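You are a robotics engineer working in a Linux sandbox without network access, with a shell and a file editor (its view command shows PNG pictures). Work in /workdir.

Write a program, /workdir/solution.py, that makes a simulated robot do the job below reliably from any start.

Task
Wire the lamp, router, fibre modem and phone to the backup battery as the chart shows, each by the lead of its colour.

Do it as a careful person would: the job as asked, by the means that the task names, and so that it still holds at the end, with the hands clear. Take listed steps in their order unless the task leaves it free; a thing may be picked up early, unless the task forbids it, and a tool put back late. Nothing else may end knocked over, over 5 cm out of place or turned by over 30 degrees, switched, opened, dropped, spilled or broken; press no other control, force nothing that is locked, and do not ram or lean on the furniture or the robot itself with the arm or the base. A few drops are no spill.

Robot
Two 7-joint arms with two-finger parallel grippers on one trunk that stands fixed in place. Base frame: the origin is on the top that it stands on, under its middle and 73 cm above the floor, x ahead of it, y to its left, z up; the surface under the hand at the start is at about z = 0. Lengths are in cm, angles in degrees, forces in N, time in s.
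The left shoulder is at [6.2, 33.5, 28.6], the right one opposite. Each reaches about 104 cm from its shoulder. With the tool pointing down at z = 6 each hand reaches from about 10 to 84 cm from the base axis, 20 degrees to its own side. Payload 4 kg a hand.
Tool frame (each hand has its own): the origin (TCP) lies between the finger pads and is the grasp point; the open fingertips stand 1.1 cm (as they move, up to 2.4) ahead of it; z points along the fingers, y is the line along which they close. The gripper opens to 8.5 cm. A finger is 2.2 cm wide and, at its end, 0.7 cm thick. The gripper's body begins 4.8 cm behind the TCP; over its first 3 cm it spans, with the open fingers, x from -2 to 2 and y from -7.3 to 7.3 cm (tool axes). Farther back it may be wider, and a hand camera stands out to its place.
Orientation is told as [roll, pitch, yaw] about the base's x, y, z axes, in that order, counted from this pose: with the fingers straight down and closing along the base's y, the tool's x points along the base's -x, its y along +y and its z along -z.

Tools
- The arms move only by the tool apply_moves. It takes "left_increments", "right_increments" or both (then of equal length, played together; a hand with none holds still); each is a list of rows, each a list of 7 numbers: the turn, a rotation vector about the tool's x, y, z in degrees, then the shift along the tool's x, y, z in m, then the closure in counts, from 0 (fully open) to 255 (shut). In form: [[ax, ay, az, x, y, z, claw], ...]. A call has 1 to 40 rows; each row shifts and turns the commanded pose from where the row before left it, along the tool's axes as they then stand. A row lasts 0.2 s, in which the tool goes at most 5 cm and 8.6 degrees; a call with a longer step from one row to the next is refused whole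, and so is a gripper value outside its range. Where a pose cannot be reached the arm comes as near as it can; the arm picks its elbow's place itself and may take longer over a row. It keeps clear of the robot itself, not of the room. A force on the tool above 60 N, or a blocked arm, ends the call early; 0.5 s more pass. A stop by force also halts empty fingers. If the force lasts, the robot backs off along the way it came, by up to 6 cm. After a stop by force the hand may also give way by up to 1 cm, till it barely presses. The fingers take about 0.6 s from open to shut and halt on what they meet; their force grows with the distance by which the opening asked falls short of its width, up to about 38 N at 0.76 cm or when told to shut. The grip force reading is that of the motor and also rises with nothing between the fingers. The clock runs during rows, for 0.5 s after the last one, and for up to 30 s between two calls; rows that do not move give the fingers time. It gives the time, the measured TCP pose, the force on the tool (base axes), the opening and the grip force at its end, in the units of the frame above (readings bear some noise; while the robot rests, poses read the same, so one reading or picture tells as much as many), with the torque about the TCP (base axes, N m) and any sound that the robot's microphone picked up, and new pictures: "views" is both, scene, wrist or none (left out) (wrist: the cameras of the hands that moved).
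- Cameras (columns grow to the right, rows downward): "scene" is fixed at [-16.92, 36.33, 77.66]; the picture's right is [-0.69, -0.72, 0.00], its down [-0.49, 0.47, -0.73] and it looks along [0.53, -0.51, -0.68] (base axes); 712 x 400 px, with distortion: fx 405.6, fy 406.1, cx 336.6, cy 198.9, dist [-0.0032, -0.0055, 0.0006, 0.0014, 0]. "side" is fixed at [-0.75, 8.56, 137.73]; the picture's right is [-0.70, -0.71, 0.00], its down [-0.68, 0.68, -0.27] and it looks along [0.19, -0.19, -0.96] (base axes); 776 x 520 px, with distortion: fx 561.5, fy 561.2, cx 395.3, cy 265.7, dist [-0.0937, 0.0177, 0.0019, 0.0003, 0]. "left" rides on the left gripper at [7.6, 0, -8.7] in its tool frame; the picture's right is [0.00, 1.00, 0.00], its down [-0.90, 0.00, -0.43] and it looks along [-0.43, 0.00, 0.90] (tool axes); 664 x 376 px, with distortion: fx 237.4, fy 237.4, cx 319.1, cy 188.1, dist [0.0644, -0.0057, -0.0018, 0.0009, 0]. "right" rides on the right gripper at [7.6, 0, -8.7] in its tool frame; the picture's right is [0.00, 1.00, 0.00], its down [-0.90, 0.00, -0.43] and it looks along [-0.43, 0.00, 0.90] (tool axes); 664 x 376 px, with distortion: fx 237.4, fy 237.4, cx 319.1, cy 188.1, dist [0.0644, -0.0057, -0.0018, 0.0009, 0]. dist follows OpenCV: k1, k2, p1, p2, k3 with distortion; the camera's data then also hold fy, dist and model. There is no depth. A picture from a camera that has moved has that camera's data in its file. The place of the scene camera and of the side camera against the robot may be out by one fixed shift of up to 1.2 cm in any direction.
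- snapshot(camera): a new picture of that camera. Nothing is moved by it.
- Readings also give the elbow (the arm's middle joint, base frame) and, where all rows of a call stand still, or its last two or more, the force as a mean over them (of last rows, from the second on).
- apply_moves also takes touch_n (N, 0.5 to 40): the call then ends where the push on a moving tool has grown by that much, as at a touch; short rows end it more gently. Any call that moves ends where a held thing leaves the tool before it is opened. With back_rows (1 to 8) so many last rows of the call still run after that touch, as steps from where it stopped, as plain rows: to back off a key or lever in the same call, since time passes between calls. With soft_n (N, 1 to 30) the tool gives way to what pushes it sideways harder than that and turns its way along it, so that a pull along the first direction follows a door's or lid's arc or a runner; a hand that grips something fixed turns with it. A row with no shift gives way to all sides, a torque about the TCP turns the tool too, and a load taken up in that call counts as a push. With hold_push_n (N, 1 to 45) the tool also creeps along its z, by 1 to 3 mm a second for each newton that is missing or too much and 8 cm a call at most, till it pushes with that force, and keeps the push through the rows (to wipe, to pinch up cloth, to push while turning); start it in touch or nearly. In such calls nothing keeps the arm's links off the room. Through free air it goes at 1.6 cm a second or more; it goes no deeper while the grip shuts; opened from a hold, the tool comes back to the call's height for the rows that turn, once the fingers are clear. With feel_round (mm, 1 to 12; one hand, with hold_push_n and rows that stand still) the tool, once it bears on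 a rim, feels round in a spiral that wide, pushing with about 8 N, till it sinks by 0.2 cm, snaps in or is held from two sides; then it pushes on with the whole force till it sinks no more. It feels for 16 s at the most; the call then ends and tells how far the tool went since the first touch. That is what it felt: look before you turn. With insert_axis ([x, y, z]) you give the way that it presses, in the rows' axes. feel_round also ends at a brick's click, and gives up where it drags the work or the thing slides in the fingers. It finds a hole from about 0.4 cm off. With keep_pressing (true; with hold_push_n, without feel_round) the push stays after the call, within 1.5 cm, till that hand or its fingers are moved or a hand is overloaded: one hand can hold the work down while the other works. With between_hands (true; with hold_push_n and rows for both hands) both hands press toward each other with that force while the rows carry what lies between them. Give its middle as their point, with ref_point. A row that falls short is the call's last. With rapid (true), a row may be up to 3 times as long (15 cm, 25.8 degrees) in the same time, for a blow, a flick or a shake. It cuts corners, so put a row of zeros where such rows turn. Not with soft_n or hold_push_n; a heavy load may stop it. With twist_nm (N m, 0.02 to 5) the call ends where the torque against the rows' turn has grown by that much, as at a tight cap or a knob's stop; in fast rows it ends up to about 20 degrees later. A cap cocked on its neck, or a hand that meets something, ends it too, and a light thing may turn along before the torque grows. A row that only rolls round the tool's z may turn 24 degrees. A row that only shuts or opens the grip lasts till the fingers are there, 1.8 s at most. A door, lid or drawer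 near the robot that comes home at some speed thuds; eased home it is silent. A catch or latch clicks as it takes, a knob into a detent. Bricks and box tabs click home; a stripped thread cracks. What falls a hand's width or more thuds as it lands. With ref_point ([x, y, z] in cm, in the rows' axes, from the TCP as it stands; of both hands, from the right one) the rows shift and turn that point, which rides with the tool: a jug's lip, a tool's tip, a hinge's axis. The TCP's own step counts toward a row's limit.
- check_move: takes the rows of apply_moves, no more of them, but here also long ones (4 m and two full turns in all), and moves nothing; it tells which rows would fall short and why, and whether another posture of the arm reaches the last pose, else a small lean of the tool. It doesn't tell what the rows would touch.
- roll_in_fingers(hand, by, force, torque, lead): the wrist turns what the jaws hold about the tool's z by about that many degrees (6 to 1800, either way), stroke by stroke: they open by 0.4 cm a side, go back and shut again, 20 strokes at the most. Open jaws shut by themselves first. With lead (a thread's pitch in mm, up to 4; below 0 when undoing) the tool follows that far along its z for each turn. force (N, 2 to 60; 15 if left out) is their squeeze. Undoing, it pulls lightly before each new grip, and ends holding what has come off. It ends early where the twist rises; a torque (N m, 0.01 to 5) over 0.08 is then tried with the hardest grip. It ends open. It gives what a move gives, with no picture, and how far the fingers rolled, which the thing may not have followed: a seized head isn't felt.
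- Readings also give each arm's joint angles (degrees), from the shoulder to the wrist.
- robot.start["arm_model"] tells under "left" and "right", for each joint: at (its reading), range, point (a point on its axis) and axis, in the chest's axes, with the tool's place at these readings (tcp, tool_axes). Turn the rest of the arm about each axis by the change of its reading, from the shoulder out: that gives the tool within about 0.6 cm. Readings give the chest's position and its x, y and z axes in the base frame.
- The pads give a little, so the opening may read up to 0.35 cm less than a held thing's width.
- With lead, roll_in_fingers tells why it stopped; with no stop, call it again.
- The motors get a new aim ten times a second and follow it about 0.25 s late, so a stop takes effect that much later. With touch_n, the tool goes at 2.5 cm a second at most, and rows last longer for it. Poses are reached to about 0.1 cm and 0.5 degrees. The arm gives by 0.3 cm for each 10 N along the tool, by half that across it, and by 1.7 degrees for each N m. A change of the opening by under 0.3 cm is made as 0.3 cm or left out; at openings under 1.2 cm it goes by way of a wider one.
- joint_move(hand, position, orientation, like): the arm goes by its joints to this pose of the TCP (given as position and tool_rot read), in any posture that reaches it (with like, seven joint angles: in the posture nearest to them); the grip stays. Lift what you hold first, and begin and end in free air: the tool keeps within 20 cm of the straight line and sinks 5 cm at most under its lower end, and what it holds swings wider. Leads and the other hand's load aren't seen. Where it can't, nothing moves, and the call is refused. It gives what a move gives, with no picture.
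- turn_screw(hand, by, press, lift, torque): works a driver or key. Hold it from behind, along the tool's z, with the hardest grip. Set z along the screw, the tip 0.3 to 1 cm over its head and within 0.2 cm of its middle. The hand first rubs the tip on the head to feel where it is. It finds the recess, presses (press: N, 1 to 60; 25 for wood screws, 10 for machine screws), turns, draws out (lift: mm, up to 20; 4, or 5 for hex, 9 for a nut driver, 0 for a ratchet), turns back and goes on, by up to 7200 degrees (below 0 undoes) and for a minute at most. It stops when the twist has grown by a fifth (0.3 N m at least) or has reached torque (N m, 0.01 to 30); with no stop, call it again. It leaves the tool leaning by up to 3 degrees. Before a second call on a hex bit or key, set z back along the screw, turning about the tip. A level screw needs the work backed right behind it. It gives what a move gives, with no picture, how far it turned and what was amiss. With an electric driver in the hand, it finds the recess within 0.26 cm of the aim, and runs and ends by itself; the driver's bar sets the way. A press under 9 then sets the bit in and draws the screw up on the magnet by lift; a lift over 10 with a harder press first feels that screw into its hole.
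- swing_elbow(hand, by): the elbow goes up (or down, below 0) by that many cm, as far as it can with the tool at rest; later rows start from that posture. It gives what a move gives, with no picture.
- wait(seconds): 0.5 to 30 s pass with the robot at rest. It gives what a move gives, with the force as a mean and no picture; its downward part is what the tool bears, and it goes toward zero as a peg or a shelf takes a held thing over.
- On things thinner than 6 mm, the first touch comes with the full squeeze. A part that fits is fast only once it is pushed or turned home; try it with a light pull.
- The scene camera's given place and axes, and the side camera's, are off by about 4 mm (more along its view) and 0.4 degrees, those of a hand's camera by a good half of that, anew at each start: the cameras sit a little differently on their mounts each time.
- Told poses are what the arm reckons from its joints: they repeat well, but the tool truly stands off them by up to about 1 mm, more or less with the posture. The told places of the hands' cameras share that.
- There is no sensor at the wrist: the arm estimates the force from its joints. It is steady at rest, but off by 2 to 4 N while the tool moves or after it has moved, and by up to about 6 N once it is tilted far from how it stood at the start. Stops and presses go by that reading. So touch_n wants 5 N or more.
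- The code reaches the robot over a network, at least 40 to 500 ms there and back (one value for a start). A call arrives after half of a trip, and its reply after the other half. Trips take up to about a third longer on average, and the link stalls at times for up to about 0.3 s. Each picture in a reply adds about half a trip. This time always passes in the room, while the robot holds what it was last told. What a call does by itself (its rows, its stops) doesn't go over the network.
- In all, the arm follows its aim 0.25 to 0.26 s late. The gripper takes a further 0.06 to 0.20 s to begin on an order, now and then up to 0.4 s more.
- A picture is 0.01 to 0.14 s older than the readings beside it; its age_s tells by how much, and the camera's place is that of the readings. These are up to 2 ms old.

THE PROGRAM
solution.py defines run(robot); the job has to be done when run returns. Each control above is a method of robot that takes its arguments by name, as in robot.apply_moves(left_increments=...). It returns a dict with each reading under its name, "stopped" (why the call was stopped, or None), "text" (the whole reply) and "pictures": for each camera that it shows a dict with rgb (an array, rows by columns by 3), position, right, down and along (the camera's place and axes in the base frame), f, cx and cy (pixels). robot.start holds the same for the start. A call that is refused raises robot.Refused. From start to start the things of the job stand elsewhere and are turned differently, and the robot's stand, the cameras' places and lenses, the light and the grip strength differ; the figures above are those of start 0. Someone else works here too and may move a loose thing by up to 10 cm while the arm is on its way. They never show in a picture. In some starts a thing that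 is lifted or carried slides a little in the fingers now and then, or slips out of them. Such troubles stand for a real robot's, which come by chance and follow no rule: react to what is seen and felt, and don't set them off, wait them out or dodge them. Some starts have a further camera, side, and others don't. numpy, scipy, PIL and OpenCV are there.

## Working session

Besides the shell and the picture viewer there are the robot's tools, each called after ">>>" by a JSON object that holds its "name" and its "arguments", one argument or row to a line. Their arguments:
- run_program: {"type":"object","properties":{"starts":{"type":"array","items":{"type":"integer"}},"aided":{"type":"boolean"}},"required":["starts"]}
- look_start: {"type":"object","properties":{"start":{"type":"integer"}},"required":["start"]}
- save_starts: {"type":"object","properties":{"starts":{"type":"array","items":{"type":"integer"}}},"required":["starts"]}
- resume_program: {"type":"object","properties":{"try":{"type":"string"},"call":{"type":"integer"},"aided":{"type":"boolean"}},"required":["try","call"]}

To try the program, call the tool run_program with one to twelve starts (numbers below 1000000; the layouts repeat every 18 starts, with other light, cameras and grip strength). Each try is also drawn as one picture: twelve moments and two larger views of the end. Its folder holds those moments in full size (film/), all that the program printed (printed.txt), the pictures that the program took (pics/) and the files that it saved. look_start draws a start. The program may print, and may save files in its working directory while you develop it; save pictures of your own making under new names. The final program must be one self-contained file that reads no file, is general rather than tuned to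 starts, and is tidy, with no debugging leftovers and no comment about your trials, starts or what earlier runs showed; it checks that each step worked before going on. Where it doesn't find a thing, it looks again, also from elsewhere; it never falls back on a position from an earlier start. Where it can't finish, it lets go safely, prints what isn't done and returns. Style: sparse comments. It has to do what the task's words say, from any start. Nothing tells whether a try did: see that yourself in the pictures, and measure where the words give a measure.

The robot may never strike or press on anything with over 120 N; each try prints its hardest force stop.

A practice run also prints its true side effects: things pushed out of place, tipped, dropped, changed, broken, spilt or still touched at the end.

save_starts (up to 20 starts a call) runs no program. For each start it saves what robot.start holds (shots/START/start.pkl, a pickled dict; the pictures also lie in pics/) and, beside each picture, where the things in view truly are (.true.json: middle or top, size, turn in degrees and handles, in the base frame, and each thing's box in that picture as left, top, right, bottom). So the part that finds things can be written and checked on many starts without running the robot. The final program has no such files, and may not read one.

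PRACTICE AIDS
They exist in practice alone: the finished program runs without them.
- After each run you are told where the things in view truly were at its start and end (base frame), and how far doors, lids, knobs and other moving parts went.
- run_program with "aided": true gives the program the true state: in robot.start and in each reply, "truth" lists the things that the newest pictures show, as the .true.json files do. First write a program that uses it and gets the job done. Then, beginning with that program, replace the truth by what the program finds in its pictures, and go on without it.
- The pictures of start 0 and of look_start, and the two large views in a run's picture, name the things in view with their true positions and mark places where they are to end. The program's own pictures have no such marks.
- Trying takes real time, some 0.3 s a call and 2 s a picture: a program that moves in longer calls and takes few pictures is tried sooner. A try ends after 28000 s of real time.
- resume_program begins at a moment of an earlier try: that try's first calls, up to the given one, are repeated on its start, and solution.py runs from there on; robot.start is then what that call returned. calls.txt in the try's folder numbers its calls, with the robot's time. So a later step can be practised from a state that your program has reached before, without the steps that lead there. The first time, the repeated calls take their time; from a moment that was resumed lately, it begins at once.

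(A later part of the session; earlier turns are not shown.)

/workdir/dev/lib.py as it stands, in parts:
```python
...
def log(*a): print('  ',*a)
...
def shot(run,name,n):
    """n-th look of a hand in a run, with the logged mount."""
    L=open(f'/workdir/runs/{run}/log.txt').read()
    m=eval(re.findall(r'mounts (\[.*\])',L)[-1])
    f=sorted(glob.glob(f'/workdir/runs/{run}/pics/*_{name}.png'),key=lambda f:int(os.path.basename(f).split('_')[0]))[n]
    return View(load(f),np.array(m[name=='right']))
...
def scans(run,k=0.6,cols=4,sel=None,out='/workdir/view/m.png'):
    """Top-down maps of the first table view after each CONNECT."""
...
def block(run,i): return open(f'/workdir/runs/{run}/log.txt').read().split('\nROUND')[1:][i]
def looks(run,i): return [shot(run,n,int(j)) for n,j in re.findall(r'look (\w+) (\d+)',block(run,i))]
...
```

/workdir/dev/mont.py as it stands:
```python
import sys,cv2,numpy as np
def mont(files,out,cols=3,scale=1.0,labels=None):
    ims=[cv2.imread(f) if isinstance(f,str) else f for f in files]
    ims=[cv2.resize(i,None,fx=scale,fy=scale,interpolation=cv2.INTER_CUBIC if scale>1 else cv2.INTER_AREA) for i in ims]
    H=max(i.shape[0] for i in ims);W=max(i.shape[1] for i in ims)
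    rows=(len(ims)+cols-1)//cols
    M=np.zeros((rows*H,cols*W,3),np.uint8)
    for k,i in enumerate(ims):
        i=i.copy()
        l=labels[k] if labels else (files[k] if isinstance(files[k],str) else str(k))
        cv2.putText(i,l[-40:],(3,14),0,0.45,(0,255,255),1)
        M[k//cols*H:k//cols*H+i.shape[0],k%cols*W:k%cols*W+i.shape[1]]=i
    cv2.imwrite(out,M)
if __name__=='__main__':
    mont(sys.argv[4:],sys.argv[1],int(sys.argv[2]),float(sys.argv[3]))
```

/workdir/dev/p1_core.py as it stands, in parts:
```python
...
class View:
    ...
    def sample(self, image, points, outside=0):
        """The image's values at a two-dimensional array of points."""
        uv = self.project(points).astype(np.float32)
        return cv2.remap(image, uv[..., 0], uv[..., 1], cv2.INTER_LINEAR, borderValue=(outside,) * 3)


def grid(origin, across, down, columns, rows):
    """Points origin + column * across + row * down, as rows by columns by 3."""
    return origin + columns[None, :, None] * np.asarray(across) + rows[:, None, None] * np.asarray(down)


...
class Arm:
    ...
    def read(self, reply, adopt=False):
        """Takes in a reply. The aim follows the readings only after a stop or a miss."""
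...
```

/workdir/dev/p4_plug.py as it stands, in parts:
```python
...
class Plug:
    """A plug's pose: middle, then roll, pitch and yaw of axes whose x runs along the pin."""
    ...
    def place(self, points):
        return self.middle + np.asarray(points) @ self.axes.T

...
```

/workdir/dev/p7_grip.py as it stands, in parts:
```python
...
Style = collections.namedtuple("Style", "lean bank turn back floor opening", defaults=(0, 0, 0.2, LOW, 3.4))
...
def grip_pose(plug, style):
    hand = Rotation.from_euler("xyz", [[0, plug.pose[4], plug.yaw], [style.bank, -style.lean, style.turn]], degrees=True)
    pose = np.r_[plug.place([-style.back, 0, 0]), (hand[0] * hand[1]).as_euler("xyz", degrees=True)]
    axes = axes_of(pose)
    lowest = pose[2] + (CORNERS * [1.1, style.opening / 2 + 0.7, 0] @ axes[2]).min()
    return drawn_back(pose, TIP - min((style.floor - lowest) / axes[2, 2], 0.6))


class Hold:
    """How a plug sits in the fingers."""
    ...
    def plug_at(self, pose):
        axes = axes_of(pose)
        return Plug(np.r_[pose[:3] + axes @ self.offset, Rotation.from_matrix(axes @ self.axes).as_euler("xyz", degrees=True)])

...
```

View /workdir/view/m.png

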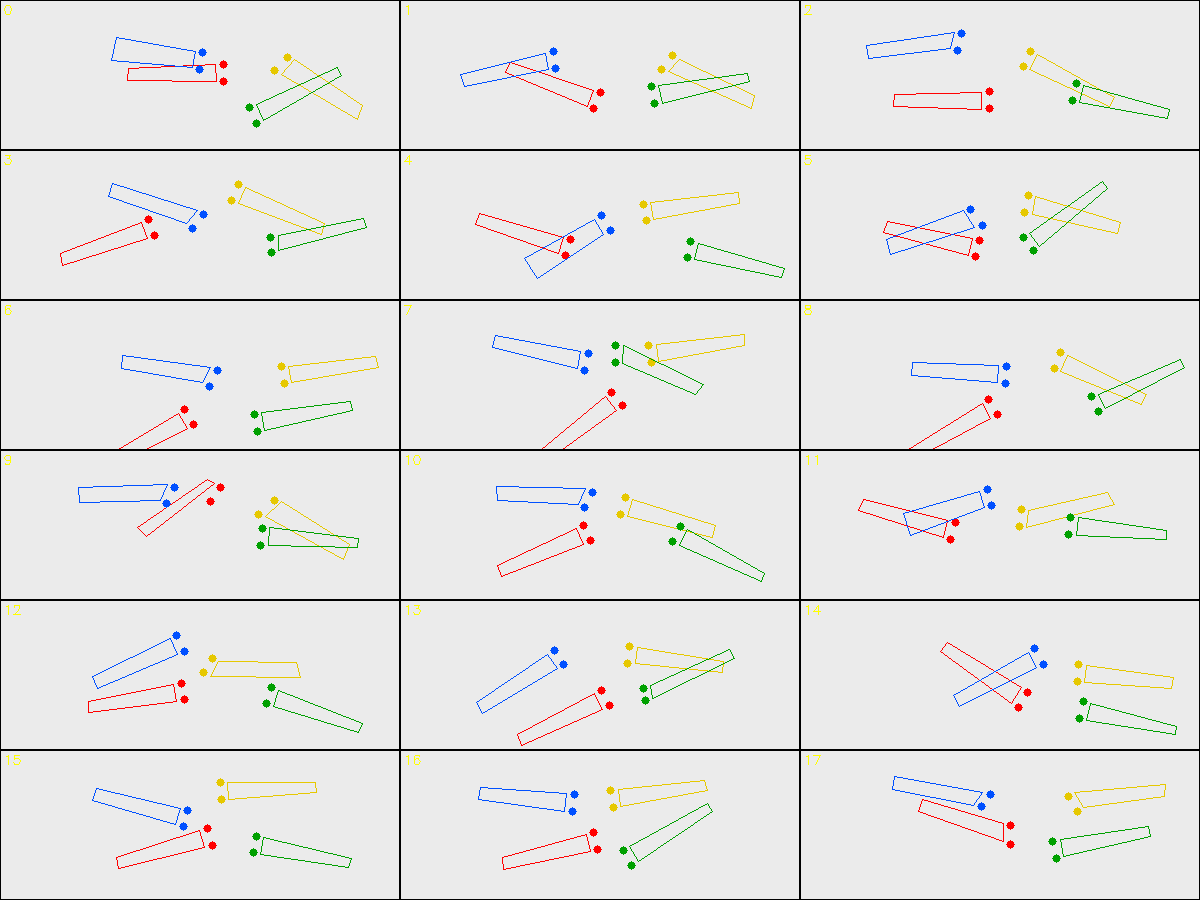

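```bash
cd /workdir; cat > /tmp/a.py <<'E'
exec(open('/workdir/dev/lib.py').read())
scans('009_start9',0.75,3,[0,4,5,6,8,11,14,17,19])
b=block('009_start9',0); print('\n'.join(l[:260] for l in b.split('\n')[-9:]))
b=block('009_start0',5); print('\n'.join(l[:330] for l in b.split('\n')[-6:]))
b=block('009_start0',1); print('\n'.join(l[:230] for l in b.split('\n')[-9:]))
E
python3 /tmp/a.py
```

```text
   t86 l play [40.66 5.07 13.13|0 -0 66] err [-0.01 0.03 -0.04|0.3 -0.1 0.1] F [0.2 0.3 0.5] w2.57 q[34 31 -6 101 4 49 71]  
   t89 l play [40.69 5.10 6.13|0 0 65] err [-0.04 0.03 -0.01|-0.1 0.1 -0.2] F [-0.7 -0.8 1.0] w2.57 q[34 38 -6 106 6 37 71] {'touch_n': 10} 
   look left 14 [40.67  5.11  6.13 -0.04  0.04 65.01]
low Plug([40.57, 4.92, 0.8, 0.0, 0.0, -114.02] f0.96 s0.00) free Plug([40.59, 4.95, 0.73, -1.44, -1.57, -114.32] f0.97 s0.00)
   t91 l play [40.65 5.11 5.13|0 0 66] err [0.03 0.00 0.01|-0.2 0.1 -0.2] F [-1.0 0.6 0.8] w2.57 q[35 39 -6 106 6 36 70] {'touch_n': 10} 
   t93 l play [40.65 5.11 2.63|0 0 66] err [0.04 -0.02 1.51|-0.7 0.1 -0.1] F [-1.1 -0.1 1.5] w2.57 q[35 40 -6 107 7 34 70] {'touch_n': 8} ["stopped in row 5 (left hand): the force on the tool changed by as much as was asked; the commanded pose now lies on the 
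SETBACK a finger met something beside the blue plug
   t93 l play [40.66 5.11 4.28|-0 0 66] err [-0.04 0.02 -0.15|-0.3 -0.1 -0.0] F [-1.2 2.4 1.1] w2.84 q[35 40 -6 106 7 34 69]  
   t96 l play [40.65 5.11 10.28|-0 0 66] err [0.03 -0.00 -0.08|-0.1 -0.1 -0.0] F [-0.1 -0.3 -0.1] w2.84 q[34 33 -7 104 6 43 70] {'touch_n': 14} 
   t388 r play [37.91 -9.97 5.37|0 -11 -0] err [0.02 0.01 -0.00|0.1 -0.3 0.0] F [0.3 0.4 0.2] w1.6 q[6 44 -52 123 73 44 71] {'touch_n': 14} 
   t390 r play [39.51 -9.98 5.37|0 -11 -0] err [-0.80 -0.02 -0.02|0.1 0.0 0.0] F [1.1 1.8 -0.6] w1.6 q[5 45 -52 122 72 44 73] {'touch_n': 6} ["stopped in row 7 (right hand): the force on the tool changed by as much as was asked; the commanded pose now lies on the row's line, as far along as the tool got"]
touch [-0.7  -0.02 -0.02]
   t392 r play [41.64 -9.99 5.37|0 -11 -0] err [-2.58 -0.00 0.01|-0.1 0.6 0.0] F [-0.5 1.6 -1.3] w1.6 q[4 45 -52 121 71 44 75] {'touch_n': 28} ["stopped in row 9 (right hand): the force on the tool changed by as much as was asked; the commanded pose now lies on the row's line, as far along as the tool got"]
pushed 28 [np.float64(-0.37)]

   t227 r play [38.03 -19.96 5.29|0 -8 -0] err [0.00 0.05 0.01|0.3 0.1 -0.0] F [-1.6 1.2 0.1] w1.6 q[-112 -49 -109 130 -73 47 -129] {'touch_n': 14} 
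   t229 r play [39.63 -19.99 5.29|0 -8 -0] err [-0.78 0.01 0.03|0.1 0.4 -0.2] F [-0.3 1.6 -0.7] w1.6 q[-113 -49 -110 129 -71 48 -130] {'touch_n': 6} ["stopped in row 9 (right hand): the force on the tool changed by as much as was 
touch [-0.69 -0.02  0.01]
   t232 r play [41.69 -19.99 5.29|0 -8 -0] err [-2.12 -0.03 0.03|0.1 0.7 -0.1] F [-0.9 -0.1 -1.6] w1.6 q[-114 -50 -110 127 -71 49 -130] {'touch_n': 28} ['heard: snap', "stopped in row 11 (right hand): the force on the tool changed
pushed 28 [np.float64(0.02)]
   t233 r play [39.41 -19.99 5.29|0 -8 -0] err [0.16 -0.02 0.03|0.1 0.0 -0.1] F [-1.1 1.7 -0.4] w2.81 q[-113 -50 -109 128 -72 48 -130]  
   t236 r play [38.59 -20.00 11.23|0 -8 -0] err [0.18 0.03 0.08|0.1 -0.1 -0.1] F [0.0 0.7 -1.6] w2.81 q[-106 -44 -100 126 -59 53 -140] {'touch_n': 14} 
   look right 11 [ 38.59 -20.    11.23   0.1   -7.9   -0.1 ]
seated [0.03] f1.00
```

View /workdir/view/m.png

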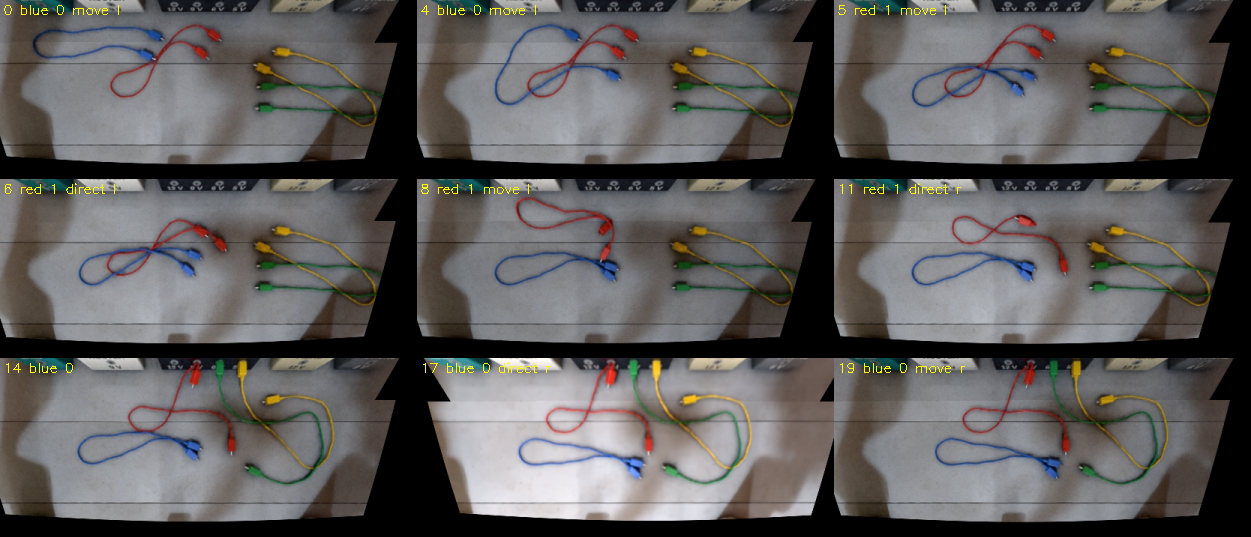

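```bash
cd /workdir; grep "^sockets" runs/009_start9/log.txt | tail -1; cat > /tmp/a.py <<'E'
exec(open('/workdir/dev/lib.py').read())
L=looks('009_start9',0)
mont([v.rgb[...,::-1] for v in L[2:5]]+[cv2.imread(sorted(glob.glob('/workdir/runs/009_start9/film/*'))[3])],'/workdir/view/m.png',2,0.9,None)
E
python3 /tmp/a.py; ls runs/009_start9/film; grep -c "heard" runs/00[789]*/log.txt; grep -oh "heard[^']*" runs/00[789]*/log.txt | sort | uniq -c
```

```text
sockets [[46.46, -0.0, 3.5], [46.46, -5.0, 3.5], [46.46, -10.0, 3.5], [46.46, -15.0, 3.5], [46.44, 29.48, 3.5], [46.44, 14.0, 3.5], [46.46, -28.5, 3.5], [46.49, -43.5, 3.5]] yaw 0.031898892229767814
00_0s.png
01_39s.png
02_61s.png
03_102s.png
04_145s.png
05_214s.png
06_284s.png
07_413s.png
08_581s.png
09_771s.png
10_859s.png
11_964s.png
runs/007_start3/log.txt:3
runs/008_start0/log.txt:7
runs/008_start3/log.txt:6
runs/009_start0/log.txt:1
runs/009_start3/log.txt:11
runs/009_start5/log.txt:1
runs/009_start9/log.txt:2
      1 heard: pop
      1 heard: pop, thud
     26 heard: snap
      3 heard: thud
```

View /workdir/view/m.png

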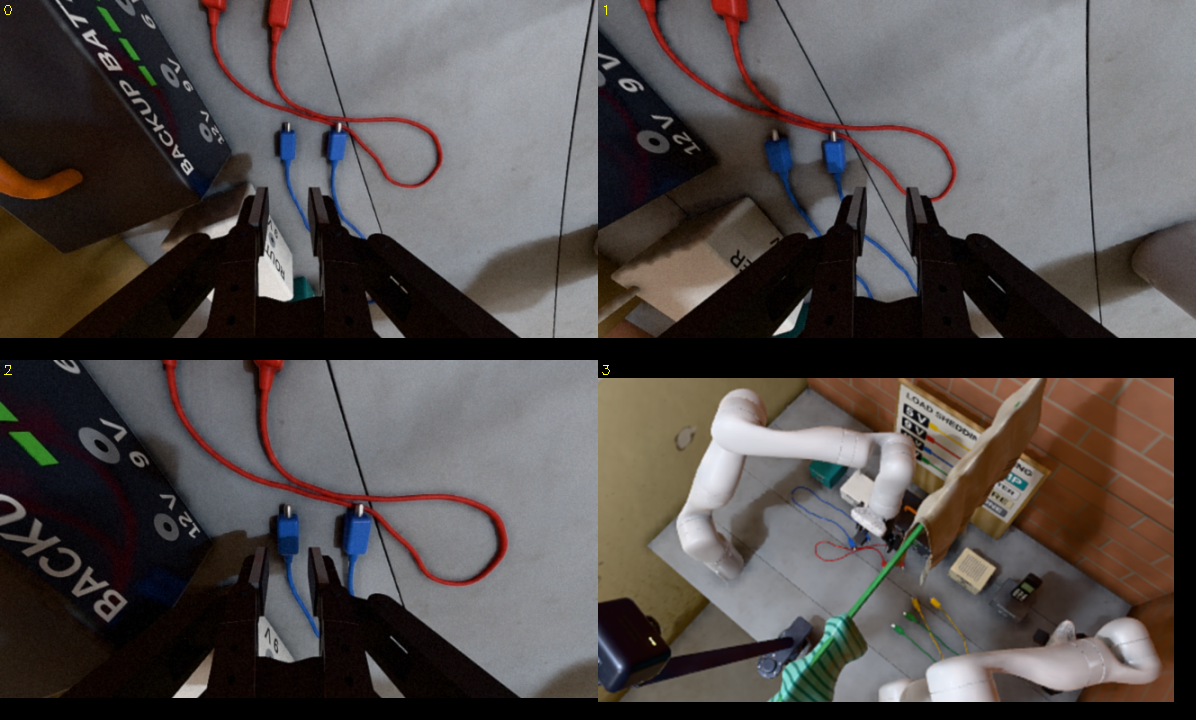

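```bash
cd /workdir; cat > /tmp/a.py <<'E'
exec(open('/workdir/dev/lib.py').read())
def tints2(rgb,floor):
    image = cv2.GaussianBlur(rgb.astype(np.float32), (0, 0), 0.6)
    top, low = image.max(2), image.min(2)
    plain = (top - low < 0.22 * top) & (top > 70) & (top < 245)
    cast = np.median(image[plain], 0) if plain.mean() > 0.03 else np.full(3, 80.0)
    image *= cast.mean() / cast
    r, g, b = image.transpose(2, 0, 1)
    top = np.maximum(image.max(2), floor * cast.mean()) + 12
    measures = {"yellow": (np.minimum(r, g) - b - 0.6 * np.abs(g - 0.8 * r), 0.14, 0.44),
                "red": (r - np.maximum(g, b), 0.20, 0.62),
                "blue": (b - np.maximum(r, g), 0.08, 0.42),
                "green": (g - np.maximum(r, b), 0.03, 0.33)}
    return {name: np.clip((excess / top - a) / (z - a), 0, 1) for name, (excess, a, z) in measures.items()}
def over(view,tint,plug,end):
    along, lines = np.arange(0.4, 3.0, 0.02), np.array([-0.3, 0.3] if end > 0 else [-0.58, 0.58])
    forward, sideways, up = plug.axes.T
    t = view.sample(tint, grid(plug.middle + end * 0.73 * up, end * forward, sideways, along, lines))
    t=ndimage.gaussian_filter1d(t, 2)
    bare = np.c_[t < 0.5*np.maximum.accumulate(t,1).clip(0.3), [True, True]]
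    return along[0] + 0.02 * bare.argmax(1).min() - 1.43
for run in ['009_start0','009_start3','009_start5','009_start9']:
    for i,b in enumerate(open(f'/workdir/runs/{run}/log.txt').read().split('\nROUND')[1:]):
        if 'inhand' not in b or (run=='009_start5' and i>5): continue
        colour=re.findall(r'CONNECT (\w+)',b)[0]; st=Style(*eval(re.findall(r'\nplan .*\) (\(.*\))',b)[0]))
        p0=Plug([30,0,0.8,0,0,0]); hold=Hold(grip_pose(p0,st),p0)
        out=[]
        for n,j,a in re.findall(r'look (\w+) (\d+) \[(.*?)\]',b.split('inhand')[0])[-2:]:
            v=shot(run,n,int(j)); pose=np.array(a.split(),float); plug=hold.plug_at(pose)
            t=tints2(v.rgb,0.1)[colour]
            boot=v.sample(t,plug.place([[x,0,0] for x in np.arange(-1.7,-2.45,-0.1)])[None])[0]
            out+=[over(v,t,plug,1),over(v,t,plug,-1),boot.mean()]
        print(run,i,colour,st.floor,np.array(out),np.array(out[3:5])-out[:2])
E
python3 /tmp/a.py; grep -A14 "^plan tug" runs/009*/log.txt | grep -o "w0\.[0-9]*" | uniq
```

```text
009_start0 1 yellow 0.1 [ 0.01 -0.07  1.    0.09  0.01  1.  ] [0.08 0.08]
009_start0 2 blue 0.1 [-0.03 -0.07  1.   -0.03 -0.03  1.  ] [0.   0.04]
009_start0 5 red 0.1 [ 0.05 -0.05  1.    0.09 -0.07  1.  ] [ 0.04 -0.02]
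009_start3 1 yellow 0.1 [ 0.05 -0.11  1.    0.09 -0.07  1.  ] [0.04 0.04]
009_start3 2 blue 0.1 [-0.01  0.03  1.    0.11 -0.07  1.  ] [ 0.12 -0.1 ]
009_start3 3 red 0.1 [-0.03 -0.05  1.   -0.03  0.01  1.  ] [0.   0.06]
009_start3 4 green 0.1 [ 0.03 -0.15  1.   -0.05  0.15  1.  ] [-0.08  0.3 ]
009_start3 5 red 0.55 [ 0.03 -0.13  1.    0.05 -0.13  1.  ] [0.02 0.  ]
009_start3 7 blue 0.1 [-0.03  0.03  1.   -0.05 -0.09  1.  ] [-0.02 -0.12]
009_start3 8 green 0.55 [ 0.01 -0.07  1.    0.09 -0.09  1.  ] [ 0.08 -0.02]
009_start3 14 yellow 0.1 [ 0.13 -0.07  1.    0.17 -0.09  1.  ] [ 0.04 -0.02]
009_start5 0 yellow 0.1 [-0.01 -0.27  1.    0.05 -0.09  1.  ] [0.06 0.18]
009_start5 1 blue 0.1 [ 0.01  0.01  1.    0.01 -0.01  1.  ] [ 0.   -0.02]
009_start5 2 blue 0.1 [-0.01 -0.07  1.    0.11 -0.13  1.  ] [ 0.12 -0.06]
009_start5 4 blue 0.1 [-0.03 -0.01  1.    0.05 -0.11  1.  ] [ 0.08 -0.1 ]
009_start5 5 blue 0.1 [-0.03 -0.09  1.    0.01 -0.05  1.  ] [0.04 0.04]
009_start9 6 red 0.1 [0.17 0.15 0.04 0.11 0.17 0.22] [-0.06  0.02]
009_start9 7 red 0.1 [ 0.11  0.19  0.73 -0.05  0.11  0.17] [-0.16 -0.08]
009_start9 11 red 0.1 [-0.27  0.51  0.   -0.19  0.49  0.53] [ 0.08 -0.02]
009_start9 12 yellow 0.1 [-0.01 -0.23  1.    0.03  0.03  1.  ] [0.04 0.26]
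009_start9 13 green 0.1 [-0.03 -0.05  1.   -0.03  0.07  1.  ] [0.   0.12]
w0.31
w0.27
w0.32
```

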